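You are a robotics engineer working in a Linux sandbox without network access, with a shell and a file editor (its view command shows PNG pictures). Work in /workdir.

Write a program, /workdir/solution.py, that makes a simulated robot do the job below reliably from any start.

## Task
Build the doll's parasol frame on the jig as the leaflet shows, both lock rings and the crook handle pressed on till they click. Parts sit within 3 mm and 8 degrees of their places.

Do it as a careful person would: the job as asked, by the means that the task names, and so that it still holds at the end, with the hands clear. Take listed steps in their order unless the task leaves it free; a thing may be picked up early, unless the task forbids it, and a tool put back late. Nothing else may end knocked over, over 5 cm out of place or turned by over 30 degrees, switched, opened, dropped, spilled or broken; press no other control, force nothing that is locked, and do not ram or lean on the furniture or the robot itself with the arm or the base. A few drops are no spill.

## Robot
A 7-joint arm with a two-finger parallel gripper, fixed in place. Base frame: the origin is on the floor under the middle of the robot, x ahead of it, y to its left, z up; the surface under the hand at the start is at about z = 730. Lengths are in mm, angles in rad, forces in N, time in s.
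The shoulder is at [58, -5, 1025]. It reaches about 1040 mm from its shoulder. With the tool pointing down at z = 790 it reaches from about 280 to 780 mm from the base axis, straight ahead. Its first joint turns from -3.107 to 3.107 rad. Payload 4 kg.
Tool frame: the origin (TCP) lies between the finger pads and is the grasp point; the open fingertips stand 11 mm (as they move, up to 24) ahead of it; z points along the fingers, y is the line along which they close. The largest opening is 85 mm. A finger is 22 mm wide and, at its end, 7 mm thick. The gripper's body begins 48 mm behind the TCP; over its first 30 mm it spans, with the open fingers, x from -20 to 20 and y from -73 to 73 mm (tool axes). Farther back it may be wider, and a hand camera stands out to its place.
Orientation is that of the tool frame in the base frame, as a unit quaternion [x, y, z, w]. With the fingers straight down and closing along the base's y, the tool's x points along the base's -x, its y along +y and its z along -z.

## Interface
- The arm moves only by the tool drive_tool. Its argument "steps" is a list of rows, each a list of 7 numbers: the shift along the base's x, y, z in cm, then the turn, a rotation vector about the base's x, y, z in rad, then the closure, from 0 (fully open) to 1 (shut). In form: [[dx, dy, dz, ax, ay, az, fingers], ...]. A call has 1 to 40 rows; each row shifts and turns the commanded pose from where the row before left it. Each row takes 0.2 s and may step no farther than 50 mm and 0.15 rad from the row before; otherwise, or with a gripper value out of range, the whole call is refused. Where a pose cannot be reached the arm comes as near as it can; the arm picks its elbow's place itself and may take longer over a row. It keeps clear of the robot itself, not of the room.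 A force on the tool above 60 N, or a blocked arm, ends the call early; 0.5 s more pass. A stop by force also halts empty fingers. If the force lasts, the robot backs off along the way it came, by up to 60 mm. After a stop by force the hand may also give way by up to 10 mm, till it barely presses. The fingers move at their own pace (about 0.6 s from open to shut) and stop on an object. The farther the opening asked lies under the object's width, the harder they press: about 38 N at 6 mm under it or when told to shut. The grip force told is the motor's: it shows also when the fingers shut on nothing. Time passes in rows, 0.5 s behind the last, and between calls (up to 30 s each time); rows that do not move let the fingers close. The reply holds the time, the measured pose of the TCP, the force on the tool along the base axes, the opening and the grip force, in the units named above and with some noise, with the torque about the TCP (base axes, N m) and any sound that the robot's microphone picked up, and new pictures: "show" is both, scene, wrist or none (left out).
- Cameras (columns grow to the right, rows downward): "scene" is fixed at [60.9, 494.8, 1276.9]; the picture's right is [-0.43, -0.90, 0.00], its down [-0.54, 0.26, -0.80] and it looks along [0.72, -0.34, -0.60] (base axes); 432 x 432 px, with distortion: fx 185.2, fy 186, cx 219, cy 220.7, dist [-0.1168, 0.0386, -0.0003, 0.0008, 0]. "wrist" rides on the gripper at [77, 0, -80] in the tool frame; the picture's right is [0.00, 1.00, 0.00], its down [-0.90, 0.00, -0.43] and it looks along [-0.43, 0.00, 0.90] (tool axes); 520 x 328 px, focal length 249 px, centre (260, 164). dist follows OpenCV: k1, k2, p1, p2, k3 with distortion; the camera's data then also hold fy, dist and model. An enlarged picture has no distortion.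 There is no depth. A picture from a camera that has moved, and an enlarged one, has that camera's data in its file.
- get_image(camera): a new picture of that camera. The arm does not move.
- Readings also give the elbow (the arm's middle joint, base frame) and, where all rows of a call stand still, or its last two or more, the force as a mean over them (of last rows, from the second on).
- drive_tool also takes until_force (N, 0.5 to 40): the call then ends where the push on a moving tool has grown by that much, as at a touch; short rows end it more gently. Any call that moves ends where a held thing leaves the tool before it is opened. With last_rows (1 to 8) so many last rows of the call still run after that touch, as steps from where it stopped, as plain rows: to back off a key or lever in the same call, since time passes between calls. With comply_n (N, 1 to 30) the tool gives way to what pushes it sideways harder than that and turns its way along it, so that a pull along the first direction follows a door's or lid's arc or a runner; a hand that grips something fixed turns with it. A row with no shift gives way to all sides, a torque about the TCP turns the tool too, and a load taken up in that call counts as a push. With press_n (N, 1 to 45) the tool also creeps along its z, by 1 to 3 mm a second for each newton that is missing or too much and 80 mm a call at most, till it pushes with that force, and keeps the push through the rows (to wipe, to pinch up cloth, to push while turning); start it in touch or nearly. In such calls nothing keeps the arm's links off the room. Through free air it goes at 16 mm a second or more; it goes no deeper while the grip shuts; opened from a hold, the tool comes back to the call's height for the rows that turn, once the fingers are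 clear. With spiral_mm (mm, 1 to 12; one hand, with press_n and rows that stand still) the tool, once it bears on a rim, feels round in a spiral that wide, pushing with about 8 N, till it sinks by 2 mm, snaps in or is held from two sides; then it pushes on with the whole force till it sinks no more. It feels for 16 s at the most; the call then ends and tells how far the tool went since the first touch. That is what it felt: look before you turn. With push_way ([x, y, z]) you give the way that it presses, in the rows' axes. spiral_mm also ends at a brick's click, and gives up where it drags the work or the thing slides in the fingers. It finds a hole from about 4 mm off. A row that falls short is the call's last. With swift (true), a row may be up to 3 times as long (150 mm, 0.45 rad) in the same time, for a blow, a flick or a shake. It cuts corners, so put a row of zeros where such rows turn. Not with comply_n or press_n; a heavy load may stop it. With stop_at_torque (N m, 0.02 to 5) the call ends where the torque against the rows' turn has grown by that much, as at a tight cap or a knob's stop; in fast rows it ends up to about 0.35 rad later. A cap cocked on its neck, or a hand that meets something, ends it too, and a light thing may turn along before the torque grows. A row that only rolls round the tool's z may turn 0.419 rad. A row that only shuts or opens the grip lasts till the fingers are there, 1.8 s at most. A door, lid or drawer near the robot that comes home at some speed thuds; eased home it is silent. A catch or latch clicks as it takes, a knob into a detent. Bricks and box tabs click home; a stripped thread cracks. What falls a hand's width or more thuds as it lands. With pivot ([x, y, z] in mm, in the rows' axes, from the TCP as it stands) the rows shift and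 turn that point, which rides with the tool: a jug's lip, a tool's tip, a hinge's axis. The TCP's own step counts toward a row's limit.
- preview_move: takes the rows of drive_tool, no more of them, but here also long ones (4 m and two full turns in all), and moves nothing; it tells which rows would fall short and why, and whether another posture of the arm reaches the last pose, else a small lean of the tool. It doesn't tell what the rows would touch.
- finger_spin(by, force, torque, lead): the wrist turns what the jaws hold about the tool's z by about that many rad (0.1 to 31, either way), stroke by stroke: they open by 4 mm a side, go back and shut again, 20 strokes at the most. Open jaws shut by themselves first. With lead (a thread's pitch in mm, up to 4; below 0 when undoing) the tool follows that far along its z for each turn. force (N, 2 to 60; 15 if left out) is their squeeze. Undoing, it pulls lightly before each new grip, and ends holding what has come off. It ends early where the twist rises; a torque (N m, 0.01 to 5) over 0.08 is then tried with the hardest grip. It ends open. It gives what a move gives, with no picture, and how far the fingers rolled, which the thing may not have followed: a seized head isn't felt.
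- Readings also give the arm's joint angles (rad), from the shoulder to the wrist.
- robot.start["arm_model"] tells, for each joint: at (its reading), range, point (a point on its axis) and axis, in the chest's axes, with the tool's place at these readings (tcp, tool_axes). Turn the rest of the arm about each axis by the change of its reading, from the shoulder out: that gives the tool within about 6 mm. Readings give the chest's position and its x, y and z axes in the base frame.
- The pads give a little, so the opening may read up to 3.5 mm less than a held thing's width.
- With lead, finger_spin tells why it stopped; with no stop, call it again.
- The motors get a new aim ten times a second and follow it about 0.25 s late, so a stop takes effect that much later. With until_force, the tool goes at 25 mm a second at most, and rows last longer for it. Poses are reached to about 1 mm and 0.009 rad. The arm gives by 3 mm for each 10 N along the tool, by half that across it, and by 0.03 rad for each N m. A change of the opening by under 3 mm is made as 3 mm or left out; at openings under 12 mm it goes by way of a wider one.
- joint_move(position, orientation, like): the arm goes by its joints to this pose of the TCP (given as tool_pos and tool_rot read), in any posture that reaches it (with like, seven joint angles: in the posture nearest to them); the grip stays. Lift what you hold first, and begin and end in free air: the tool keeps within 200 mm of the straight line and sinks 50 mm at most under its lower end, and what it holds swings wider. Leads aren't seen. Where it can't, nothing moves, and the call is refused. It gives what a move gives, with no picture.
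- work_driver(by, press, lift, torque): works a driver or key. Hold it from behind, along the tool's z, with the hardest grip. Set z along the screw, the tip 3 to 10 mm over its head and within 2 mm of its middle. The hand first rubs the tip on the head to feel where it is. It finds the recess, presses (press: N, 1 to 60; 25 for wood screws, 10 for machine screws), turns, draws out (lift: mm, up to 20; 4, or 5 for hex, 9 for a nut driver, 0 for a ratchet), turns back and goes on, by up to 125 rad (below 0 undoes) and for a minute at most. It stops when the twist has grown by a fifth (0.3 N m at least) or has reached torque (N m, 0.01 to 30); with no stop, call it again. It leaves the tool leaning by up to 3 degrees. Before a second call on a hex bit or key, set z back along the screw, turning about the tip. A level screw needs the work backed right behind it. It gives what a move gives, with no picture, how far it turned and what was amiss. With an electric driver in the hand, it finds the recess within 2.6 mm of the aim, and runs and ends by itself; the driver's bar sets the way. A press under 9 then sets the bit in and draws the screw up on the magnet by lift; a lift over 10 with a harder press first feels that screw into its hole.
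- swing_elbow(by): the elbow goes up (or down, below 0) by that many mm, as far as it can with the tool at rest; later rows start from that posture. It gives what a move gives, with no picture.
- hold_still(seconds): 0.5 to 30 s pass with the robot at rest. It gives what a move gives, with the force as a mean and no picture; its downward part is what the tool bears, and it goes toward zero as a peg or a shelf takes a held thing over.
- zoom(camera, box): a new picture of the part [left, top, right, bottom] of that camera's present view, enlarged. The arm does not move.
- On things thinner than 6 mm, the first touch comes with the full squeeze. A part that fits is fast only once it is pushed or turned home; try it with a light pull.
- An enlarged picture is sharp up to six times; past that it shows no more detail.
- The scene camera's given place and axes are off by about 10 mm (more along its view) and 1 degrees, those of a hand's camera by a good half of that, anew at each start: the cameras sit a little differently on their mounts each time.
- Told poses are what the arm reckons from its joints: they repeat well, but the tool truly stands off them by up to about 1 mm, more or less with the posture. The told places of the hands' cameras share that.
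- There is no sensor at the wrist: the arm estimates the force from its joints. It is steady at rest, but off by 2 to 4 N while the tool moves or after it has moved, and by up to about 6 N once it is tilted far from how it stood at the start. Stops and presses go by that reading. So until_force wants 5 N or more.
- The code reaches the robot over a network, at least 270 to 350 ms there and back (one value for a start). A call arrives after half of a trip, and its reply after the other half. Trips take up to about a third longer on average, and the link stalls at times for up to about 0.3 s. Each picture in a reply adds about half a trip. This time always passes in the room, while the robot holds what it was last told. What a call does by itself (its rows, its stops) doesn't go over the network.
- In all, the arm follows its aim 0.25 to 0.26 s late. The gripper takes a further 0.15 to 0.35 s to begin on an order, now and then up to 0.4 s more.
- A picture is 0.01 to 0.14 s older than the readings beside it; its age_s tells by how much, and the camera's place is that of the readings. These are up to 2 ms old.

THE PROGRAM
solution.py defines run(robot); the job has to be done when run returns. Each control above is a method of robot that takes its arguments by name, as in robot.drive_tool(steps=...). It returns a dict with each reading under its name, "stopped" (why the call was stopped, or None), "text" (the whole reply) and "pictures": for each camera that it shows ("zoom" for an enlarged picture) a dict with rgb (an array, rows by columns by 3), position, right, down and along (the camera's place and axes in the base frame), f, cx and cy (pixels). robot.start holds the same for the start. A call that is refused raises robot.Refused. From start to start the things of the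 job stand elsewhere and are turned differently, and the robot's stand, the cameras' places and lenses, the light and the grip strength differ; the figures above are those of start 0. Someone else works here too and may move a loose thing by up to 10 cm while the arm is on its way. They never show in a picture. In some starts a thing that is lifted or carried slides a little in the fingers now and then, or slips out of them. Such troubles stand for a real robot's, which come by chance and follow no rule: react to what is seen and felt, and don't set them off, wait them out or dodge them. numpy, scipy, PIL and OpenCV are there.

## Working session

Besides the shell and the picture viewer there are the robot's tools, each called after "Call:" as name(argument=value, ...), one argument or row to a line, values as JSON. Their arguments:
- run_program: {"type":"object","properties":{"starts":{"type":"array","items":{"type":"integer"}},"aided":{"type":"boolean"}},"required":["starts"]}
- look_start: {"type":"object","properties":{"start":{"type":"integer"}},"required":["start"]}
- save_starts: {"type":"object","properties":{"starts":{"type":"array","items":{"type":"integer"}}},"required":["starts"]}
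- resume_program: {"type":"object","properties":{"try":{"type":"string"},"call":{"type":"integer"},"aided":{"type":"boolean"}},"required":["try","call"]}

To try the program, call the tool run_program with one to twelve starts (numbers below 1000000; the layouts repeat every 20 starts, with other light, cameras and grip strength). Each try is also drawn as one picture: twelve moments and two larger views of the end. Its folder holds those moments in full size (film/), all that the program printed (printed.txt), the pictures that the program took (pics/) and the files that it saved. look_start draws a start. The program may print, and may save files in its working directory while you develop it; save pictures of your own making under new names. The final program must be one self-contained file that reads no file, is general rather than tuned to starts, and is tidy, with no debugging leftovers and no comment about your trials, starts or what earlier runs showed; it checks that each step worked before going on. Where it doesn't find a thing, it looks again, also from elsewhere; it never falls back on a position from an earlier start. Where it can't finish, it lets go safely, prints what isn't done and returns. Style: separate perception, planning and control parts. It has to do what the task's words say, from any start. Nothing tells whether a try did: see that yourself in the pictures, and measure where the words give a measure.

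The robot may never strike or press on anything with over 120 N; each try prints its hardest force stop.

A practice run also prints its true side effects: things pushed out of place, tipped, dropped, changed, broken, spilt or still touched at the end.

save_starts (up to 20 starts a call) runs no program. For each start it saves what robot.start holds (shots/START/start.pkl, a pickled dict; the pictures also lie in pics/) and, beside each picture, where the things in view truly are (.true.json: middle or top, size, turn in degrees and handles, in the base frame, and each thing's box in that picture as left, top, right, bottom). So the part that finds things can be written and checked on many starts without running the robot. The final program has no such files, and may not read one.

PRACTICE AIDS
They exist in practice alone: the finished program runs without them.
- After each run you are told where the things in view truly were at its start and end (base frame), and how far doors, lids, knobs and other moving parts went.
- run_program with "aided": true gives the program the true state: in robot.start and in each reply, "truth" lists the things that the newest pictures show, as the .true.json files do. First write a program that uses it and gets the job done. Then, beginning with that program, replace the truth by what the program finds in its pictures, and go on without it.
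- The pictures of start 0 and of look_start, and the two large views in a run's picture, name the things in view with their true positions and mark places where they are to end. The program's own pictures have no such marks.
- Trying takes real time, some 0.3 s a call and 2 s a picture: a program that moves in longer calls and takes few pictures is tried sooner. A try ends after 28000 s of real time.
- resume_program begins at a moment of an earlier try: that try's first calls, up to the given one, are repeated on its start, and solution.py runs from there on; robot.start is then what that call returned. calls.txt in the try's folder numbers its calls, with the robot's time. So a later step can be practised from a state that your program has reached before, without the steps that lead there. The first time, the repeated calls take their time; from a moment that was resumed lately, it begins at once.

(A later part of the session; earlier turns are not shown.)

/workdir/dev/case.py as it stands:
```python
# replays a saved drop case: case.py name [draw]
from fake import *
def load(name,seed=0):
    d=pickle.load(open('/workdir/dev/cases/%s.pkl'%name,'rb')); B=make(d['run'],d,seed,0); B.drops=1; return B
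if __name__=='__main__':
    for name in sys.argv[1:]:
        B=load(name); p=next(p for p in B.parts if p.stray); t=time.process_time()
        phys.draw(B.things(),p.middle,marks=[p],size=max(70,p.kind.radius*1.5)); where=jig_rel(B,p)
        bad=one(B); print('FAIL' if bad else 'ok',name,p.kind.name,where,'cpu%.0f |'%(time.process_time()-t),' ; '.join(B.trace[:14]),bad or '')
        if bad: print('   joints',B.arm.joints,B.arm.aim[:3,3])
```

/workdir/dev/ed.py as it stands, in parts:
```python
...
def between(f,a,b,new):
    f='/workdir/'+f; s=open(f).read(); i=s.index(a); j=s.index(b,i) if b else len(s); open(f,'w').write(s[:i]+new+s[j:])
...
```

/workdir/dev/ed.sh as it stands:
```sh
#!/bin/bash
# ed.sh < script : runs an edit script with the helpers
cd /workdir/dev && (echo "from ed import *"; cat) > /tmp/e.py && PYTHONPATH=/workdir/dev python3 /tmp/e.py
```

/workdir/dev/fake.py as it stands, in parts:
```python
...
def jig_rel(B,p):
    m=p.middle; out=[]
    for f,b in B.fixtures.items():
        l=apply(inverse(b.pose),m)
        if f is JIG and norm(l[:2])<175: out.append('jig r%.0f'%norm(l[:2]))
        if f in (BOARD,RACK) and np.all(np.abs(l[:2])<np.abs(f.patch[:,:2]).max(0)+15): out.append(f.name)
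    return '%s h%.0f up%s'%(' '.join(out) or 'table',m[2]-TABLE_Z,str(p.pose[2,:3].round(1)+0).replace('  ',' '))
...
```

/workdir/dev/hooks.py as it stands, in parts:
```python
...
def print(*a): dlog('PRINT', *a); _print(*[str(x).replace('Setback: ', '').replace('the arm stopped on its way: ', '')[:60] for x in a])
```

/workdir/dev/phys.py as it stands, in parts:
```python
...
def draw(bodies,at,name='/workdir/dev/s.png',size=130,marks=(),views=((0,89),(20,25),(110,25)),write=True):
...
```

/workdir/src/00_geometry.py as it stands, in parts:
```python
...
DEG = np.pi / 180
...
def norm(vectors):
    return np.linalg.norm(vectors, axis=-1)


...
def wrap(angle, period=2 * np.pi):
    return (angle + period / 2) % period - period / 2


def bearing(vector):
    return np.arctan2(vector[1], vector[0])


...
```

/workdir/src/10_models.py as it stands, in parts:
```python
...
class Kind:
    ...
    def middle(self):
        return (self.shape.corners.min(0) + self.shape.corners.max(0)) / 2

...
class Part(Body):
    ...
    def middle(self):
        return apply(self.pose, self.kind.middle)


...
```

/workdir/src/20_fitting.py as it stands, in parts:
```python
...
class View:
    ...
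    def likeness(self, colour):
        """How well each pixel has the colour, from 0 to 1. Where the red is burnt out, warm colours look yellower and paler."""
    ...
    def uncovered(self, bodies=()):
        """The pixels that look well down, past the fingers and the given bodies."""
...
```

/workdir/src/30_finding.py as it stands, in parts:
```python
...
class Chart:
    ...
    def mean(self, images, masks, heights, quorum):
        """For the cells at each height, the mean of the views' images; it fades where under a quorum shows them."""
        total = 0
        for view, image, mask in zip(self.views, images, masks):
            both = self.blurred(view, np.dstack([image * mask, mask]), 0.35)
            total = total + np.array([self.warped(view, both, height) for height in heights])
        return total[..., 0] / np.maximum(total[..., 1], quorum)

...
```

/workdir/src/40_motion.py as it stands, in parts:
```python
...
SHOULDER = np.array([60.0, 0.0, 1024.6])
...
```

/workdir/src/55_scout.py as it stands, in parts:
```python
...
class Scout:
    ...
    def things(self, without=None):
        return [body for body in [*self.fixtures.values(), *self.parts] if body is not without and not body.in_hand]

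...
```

View /workdir/dev/s.png

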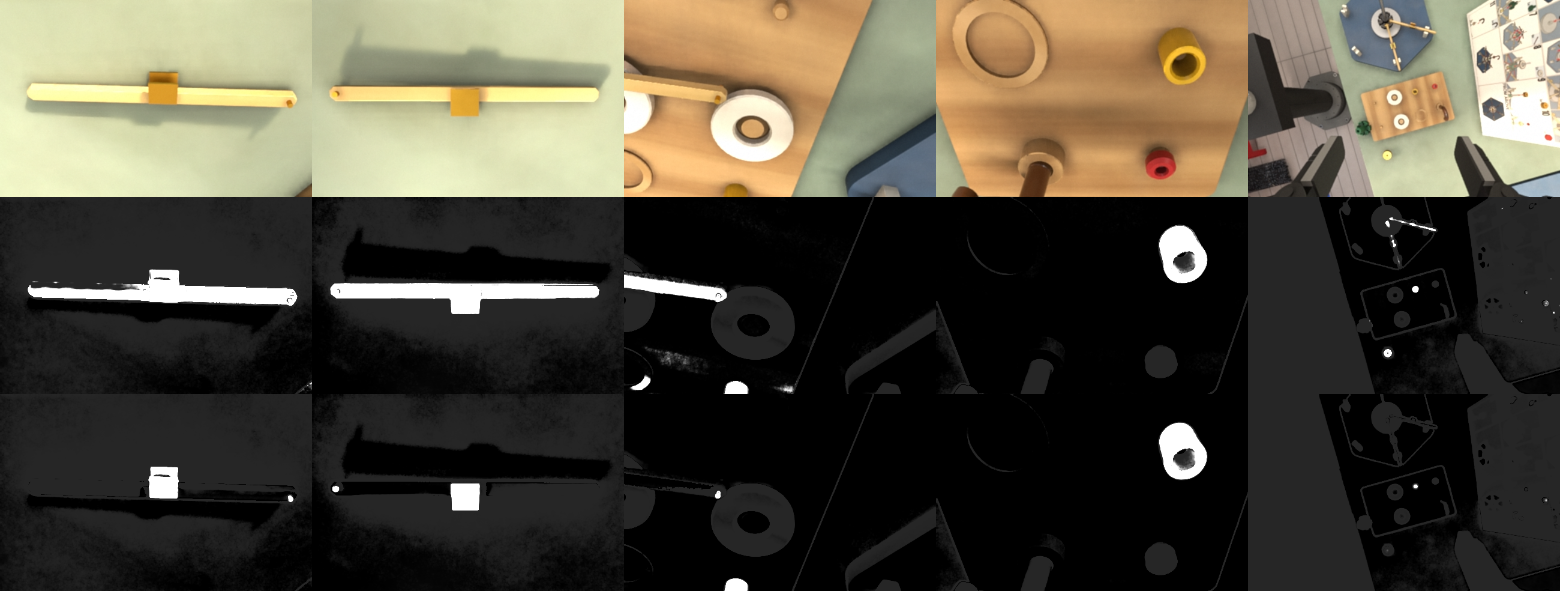

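```bash
cd /workdir && dev/ed.sh <<'E'
between(P,'    def likeness(self, colour):','    def uncovered(','''    def likeness(self, colour):
        """How well each pixel has the colour, from 0 to 1. Where the red is burnt out, warm colours look yellower and paler."""
        if colour not in self._likeness:
            (brightness, hue, chroma), (shades, hues, chromas) = self.tint, colour
            burnt = self.rgb[..., 0] > 248
            offs = (np.maximum(shades[0] - brightness, brightness - shades[1]) / 0.15,
                    (np.abs(wrap(hue - np.mean(hues) * DEG + 0.25 * burnt)) - np.ptp(hues) * DEG / 2 - 0.25 * burnt)
                    * chroma / (0.008 + 0.015 * chroma),
                    np.maximum(chromas[0] - chroma * (1 + 0.5 * burnt), chroma - chromas[1]) / (0.02 + 0.05 * chroma))
            self._likeness[colour] = np.exp(-0.5 * sum(np.maximum(off, 0) ** 2 for off in offs)).astype(np.float32)
        return self._likeness[colour]

''')
sub(M,'TABLE_TOP = ((-0.5, 0.2), (-53, -37), (0.12, 0.19))','TABLE_TOP = ((-0.5, 0.25), (-53, -32), (0.12, 0.19))')
E
sleep 200; cat /tmp/b_0.txt /tmp/b_1.txt | cut -d' ' -f1 | sort | uniq -c; grep -h FAIL /tmp/b_?.txt | cut -c1-330 | tail -n +4;  grep -h "b_1_1[0-3]\|b_3_6\|b_1_18" /tmp/b_?.txt | cut -c1-600
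```

```text
      6 
      7 FAIL
     93 ok
      8 plain
FAIL b_1_15 stretcher takes0 rows808 cpu13 | !no stretcher is to be seen ; overview ; overview ; overview ; !no stretcher is to be seen ; overview ; overview ; overview ; !no stretcher is to be seen ; overview ; overview ; overview ; !no stretcher is to be seen ; overview => no stretcher is to be seen
FAIL b_1_18 collar takes1 rows51 cpu2 | take c0.8+0.5 ; DROP h220 -> table h-80 up[-0.8 -0.3 0.5] => FLOOR
FAIL b_3_19 crook handle takes1 rows938 cpu66 | take c-0.3+0.9 ; DROP h184 -> jig r151 h14 up[-0.5 -0.9 0. ] ; !the crook handle lies where it can't be gripped ; !the crook handle lies where it can't be gripped ; !the crook handle lies where it can't be gripped ; !the crook handle lies where it can't be gripped ; !the crook hand
FAIL b_5_8 sleeve takes1 rows866 cpu49 | take c1.3+0.2 ; DROP h218 -> jig r171 h9 up[-0.2 1.  0. ] ; !the sleeve lies where it can't be gripped ; !the sleeve lies where it can't be gripped ; !the sleeve lies where it can't be gripped ; !the sleeve lies where it can't be gripped ; !the sleeve lies where it can't be gripped ; !the
ok b_1_10 stretcher takes2 rows285 cpu7 | take c0.0+0.4 ; DROP h270 -> rack h3 up[ 0. 0. -1.] ; take c0.0+0.6
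ok b_1_11 stretcher takes2 rows349 cpu10 | take c0.0+0.3 ; DROP h86 -> jig r84 h19 up[0. 0. 1.] ; take c0.0+0.4
ok b_1_12 stretcher takes3 rows404 cpu18 | take c0.0+0.3 ; DROP h63 -> rack h26 up[-0.1 1.  0. ] ; take c2.7+0.8 ; set [ 0.   0.6 -0.8] -> board h15 up[ 0. 0. -1.] ; take c1.5+0.3
ok b_1_13 stretcher takes2 rows239 cpu9 | take c0.0+0.4 ; DROP h53 -> rack h25 up[0. 0. 1.] ; take c0.0+0.7
FAIL b_1_18 collar takes1 rows51 cpu2 | take c0.8+0.5 ; DROP h220 -> table h-80 up[-0.8 -0.3 0.5] => FLOOR
ok b_3_6 rib takes6 rows766 cpu33 | take c0.0+1.1 ; set [0. 0. 1.] -> rack h30 up[0. 0. 1.] ; take c0.0+0.6 ; DROP h226 -> jig r156 h38 up[ 0.5 -0.5 -0.7] ; swap ; take c1.5+0.9 askew ; swap ; let_go -> table h9 up[ 0.1 0. -1. ] ; !the rib had no good place to rest ; take c1.5+0.3 exit ; set [ 0.  -0.7 -0.7] -> table h5 up[ 0. -1.  0.1] ; take c4.8+0.3 askew ; set [ 0.  -0.6  0.8] -> board h20 up[0. 0. 1.] ; swap
```

```bash
cd /workdir/dev && cat > show.py <<'E'
from case import *
ims=[]
for name in sys.argv[1:]:
    B=load(name); p=next(p for p in B.parts if p.stray); print(name,p.kind.name,jig_rel(B,p),'reach %.0f'%norm(p.middle[:2]-SHOULDER[:2]))
    a=bearing(-p.middle)/DEG; im=phys.draw(B.things(),p.middle,marks=[p],size=max(70,p.kind.radius*1.5),views=((a,89),(a+30,30)),write=False); cv2.putText(im,name,(5,15),0,0.5,(255,0,0)); ims.append(im)
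ims+=[np.full_like(ims[0],255)]*(len(ims)%2)
cv2.imwrite('/workdir/dev/s.png',np.vstack([np.hstack(ims[k:k+2]) for k in range(0,len(ims),2)]))
E
grep -h FAIL /tmp/b_?.txt | cut -c1-150; python3 show.py b_3_19 b_5_8 b_1_10 b_3_8
```

```text
FAIL b_4_5 rib takes36 rows5754 cpu150 | take c0.0+1.4 ; DROP h69 -> rack h16 up[ 0.  0.5 -0.9] ; take c5.0+0.5 askew ; set [ 0.   0.7 -0.7] -> table 
FAIL b_4_6 rib takes2 rows599 cpu57 | take c1.2+1.5 ; DROP h226 -> rack h20 up[-0.1 0. -1. ] ; take c2.7+0.7 ; set [ 0.  -0.7 -0.7] -> table h5 up[ 0.
FAIL b_1_14 stretcher takes0 rows1297 cpu109 | !the stretcher lies where it can't be gripped ; !the stretcher lies where it can't be gripped ; !the st
FAIL b_1_15 stretcher takes0 rows808 cpu13 | !no stretcher is to be seen ; overview ; overview ; overview ; !no stretcher is to be seen ; overview ; o
FAIL b_1_18 collar takes1 rows51 cpu2 | take c0.8+0.5 ; DROP h220 -> table h-80 up[-0.8 -0.3 0.5] => FLOOR
FAIL b_3_19 crook handle takes1 rows938 cpu66 | take c-0.3+0.9 ; DROP h184 -> jig r151 h14 up[-0.5 -0.9 0. ] ; !the crook handle lies where it can't b
FAIL b_5_8 sleeve takes1 rows866 cpu49 | take c1.3+0.2 ; DROP h218 -> jig r171 h9 up[-0.2 1.  0. ] ; !the sleeve lies where it can't be gripped ; !the
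b_3_19 crook handle jig r151 h14 up[-0.5 -0.9 0. ] reach 591
b_5_8 sleeve jig r171 h9 up[-0.2 1.  0. ] reach 537
b_1_10 stretcher rack h3 up[ 0. 0. -1.] reach 540
b_3_8 sleeve board h21 up[ 0.7 -0.8 0. ] reach 602
```

View /workdir/dev/s.png

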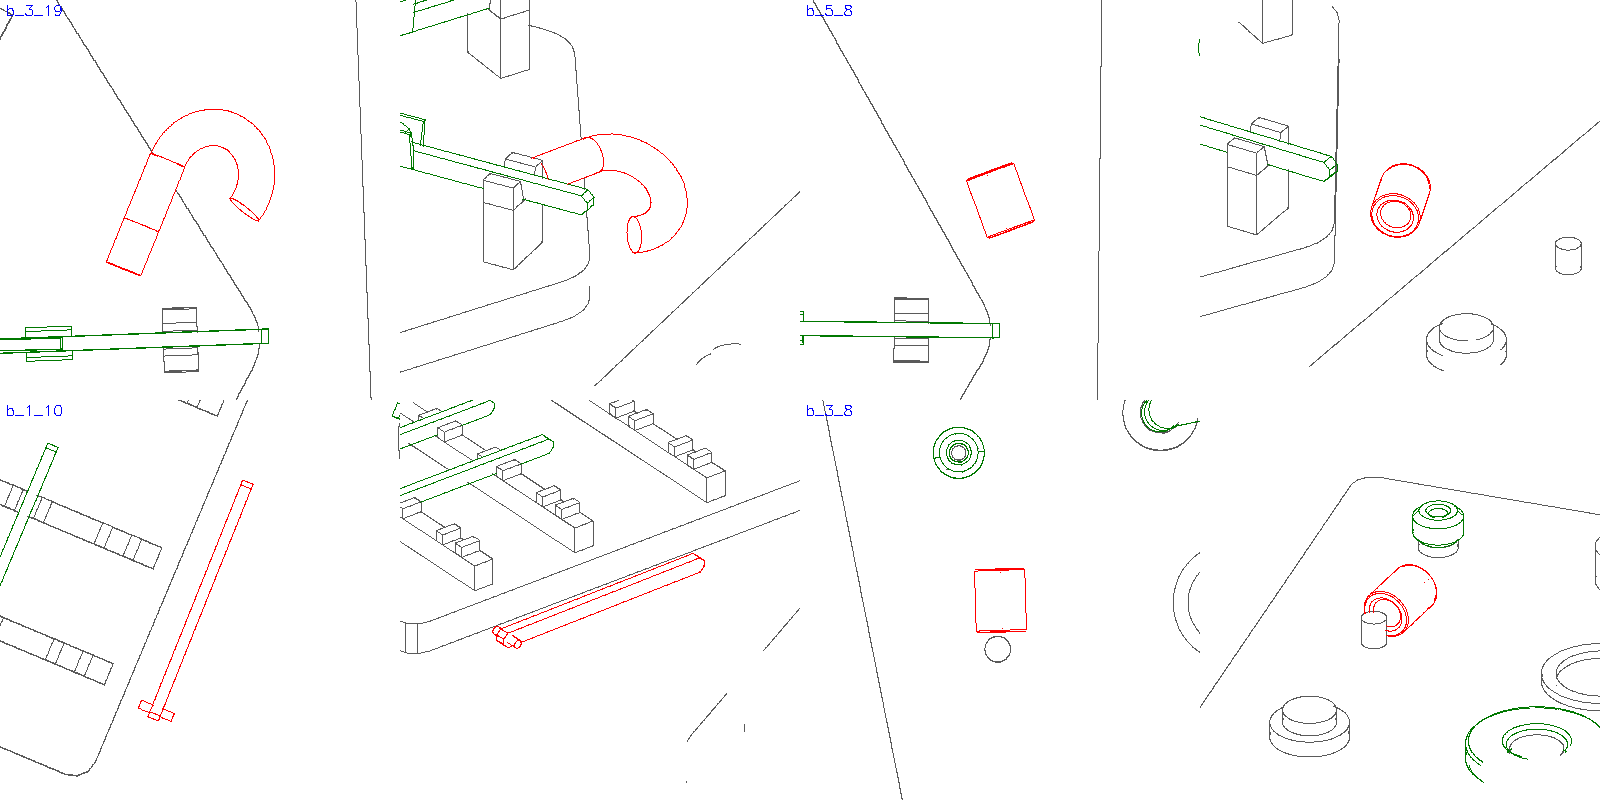

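```bash
cd /workdir/dev && kill -- -$(cat /tmp/bash_jobs.1000/ff1967ca795b/pid) 2>/dev/null; grep -h "b_4_[56] " /tmp/b_?.txt | cut -c1-700; grep -h "^plain\|^ok" /tmp/b_?.txt | grep -o "^[a-z]* [a-z_0-9]* [a-z]*.*DROP h[0-9]*" | awk '{print $3, $NF}' | sed 's/ h/ /' | awk '{n[$1]++; if($2>150) h[$1]++} END{for(k in n) print k,n[k],h[k]+0}'
```

```text
FAIL b_4_5 rib takes36 rows5754 cpu150 | take c0.0+1.4 ; DROP h69 -> rack h16 up[ 0.  0.5 -0.9] ; take c5.0+0.5 askew ; set [ 0.   0.7 -0.7] -> table h5 up[0. 1. 0.1] ; take c3.4+0.9 ; set [0. 1. 0.] -> table h5 up[0. 1. 0.1] ; take c3.4+0.8 ; set [0. 1. 0.] -> table h5 up[0. 1. 0.1] ; take c3.4+0.8 ; set [0. 1. 0.] -> table h5 up[0. 1. 0.1] ; take c3.4+0.8 ; set [0. 1. 0.] -> table h5 up[0. 1. 0.1] ; !no good grip on the rib was found ; take c3.4+0.8 => no good grip on the rib was found
FAIL b_4_6 rib takes2 rows599 cpu57 | take c1.2+1.5 ; DROP h226 -> rack h20 up[-0.1 0. -1. ] ; take c2.7+0.7 ; set [ 0.  -0.7 -0.7] -> table h5 up[ 0. -1.  0.1] ; !the rib lies where it can't be gripped ; swap ; !the rib lies where it can't be gripped ; !the rib lies where it can't be gripped ; !the rib lies where it can't be gripped ; !the rib lies where it can't be gripped ; !the rib lies where it can't be gripped ; swap ; !the rib lies where it can't be gripped => the rib lies where it can't be gripped
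runner 5 2
lock 11 7
stretcher 28 8
crook 3 3
notch 6 2
tip 5 3
rib 29 7
collar 4 0
sleeve 4 0
```

```bash
cd /workdir && wc -l src/*.py && ls dev dev/cases && ps aux | grep python | head
```

```text
   280 src/00_geometry.py
   395 src/10_models.py
   246 src/20_fitting.py
   325 src/30_finding.py
   303 src/40_motion.py
   262 src/45_handling.py
   114 src/50_arm.py
   231 src/55_scout.py
   381 src/60_job.py
  2537 total
dev:
base.py
batch.sh
c1.py
c2.py
c3.py
case.py
cases
devlib.py
dims.py
drops.py
e1.py
ed.py
ed.sh
ev.sh
explore.py
f1.py
f2.py
f3.py
f4.py
f5.py
fake.py
hand.py
hooks.py
jigtrack.py
lg.sh
look.py
m1.py
m10.py
m11.py
m12.py
m13.py
m14.py
m15.py
m16.py
m2.py
m3.py
m4.py
m5.py
m6.py
m7.py
m8.py
m9.py
mount10.pkl
offs.py
overview.py
overview.txt
p1.py
p2.py
p2a.txt
p2b.txt
p3.py
phys.py
r1.py
resume.py
rods10.pkl
run10.py
s.png
s1.png
s2.png
scenes.png
sheet.py
show.py
slides.py
slips.py
src_019
src_022
survey0.py
t.txt
t1.py
t2.py
t3.py
t4.py
t5.py
undef.py
vs.py
worth.py
wrists.png

dev/cases:
a_0_0.pkl
a_0_1.pkl
a_0_10.pkl
a_0_11.pkl
a_0_13.pkl
a_0_14.pkl
a_0_15.pkl
a_0_16.pkl
a_0_17.pkl
a_0_18.pkl
a_0_19.pkl
a_0_2.pkl
a_0_5.pkl
a_0_6.pkl
a_0_7.pkl
a_0_8.pkl
a_0_9.pkl
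a_1_0.pkl
a_1_1.pkl
a_1_11.pkl
a_1_12.pkl
a_1_13.pkl
a_1_14.pkl
a_1_15.pkl
a_1_16.pkl
a_1_17.pkl
a_1_18.pkl
a_1_19.pkl
a_1_2.pkl
a_1_3.pkl
a_1_5.pkl
a_1_6.pkl
a_1_7.pkl
a_1_8.pkl
a_1_9.pkl
b_0_0.pkl
b_0_1.pkl
b_0_10.pkl
b_0_11.pkl
b_0_13.pkl
b_0_14.pkl
b_0_15.pkl
b_0_16.pkl
b_0_17.pkl
b_0_18.pkl
b_0_19.pkl
b_0_2.pkl
b_0_5.pkl
b_0_6.pkl
b_0_7.pkl
b_0_8.pkl
b_0_9.pkl
b_1_0.pkl
b_1_1.pkl
b_1_10.pkl
b_1_11.pkl
b_1_12.pkl
b_1_13.pkl
b_1_16.pkl
b_1_17.pkl
b_1_19.pkl
b_1_2.pkl
b_1_3.pkl
b_1_5.pkl
b_1_6.pkl
b_1_7.pkl
b_1_8.pkl
b_1_9.pkl
b_2_0.pkl
b_2_1.pkl
b_2_10.pkl
b_2_11.pkl
b_2_12.pkl
b_2_13.pkl
b_2_14.pkl
b_2_15.pkl
b_2_16.pkl
b_2_17.pkl
b_2_18.pkl
b_2_19.pkl
b_2_2.pkl
b_2_3.pkl
b_2_4.pkl
b_2_5.pkl
b_2_6.pkl
b_2_7.pkl
b_2_8.pkl
b_2_9.pkl
b_3_0.pkl
b_3_1.pkl
b_3_10.pkl
b_3_11.pkl
b_3_12.pkl
b_3_13.pkl
b_3_14.pkl
b_3_15.pkl
b_3_16.pkl
b_3_17.pkl
b_3_18.pkl
b_3_19.pkl
b_3_2.pkl
b_3_4.pkl
b_3_5.pkl
b_3_6.pkl
b_3_7.pkl
b_3_8.pkl
b_3_9.pkl
b_4_0.pkl
b_4_1.pkl
b_4_10.pkl
b_4_11.pkl
b_4_13.pkl
b_4_14.pkl
b_4_15.pkl
b_4_16.pkl
b_4_17.pkl
b_4_18.pkl
b_4_19.pkl
b_4_2.pkl
b_4_4.pkl
b_4_5.pkl
b_4_6.pkl
b_4_7.pkl
b_4_9.pkl
b_5_0.pkl
b_5_1.pkl
b_5_10.pkl
b_5_11.pkl
b_5_2.pkl
b_5_3.pkl
b_5_4.pkl
b_5_5.pkl
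b_5_6.pkl
b_5_7.pkl
b_5_8.pkl
b_5_9.pkl
agent     7098  0.0  0.0   4320  2660 ?        S    06:41   0:00 grep python
```

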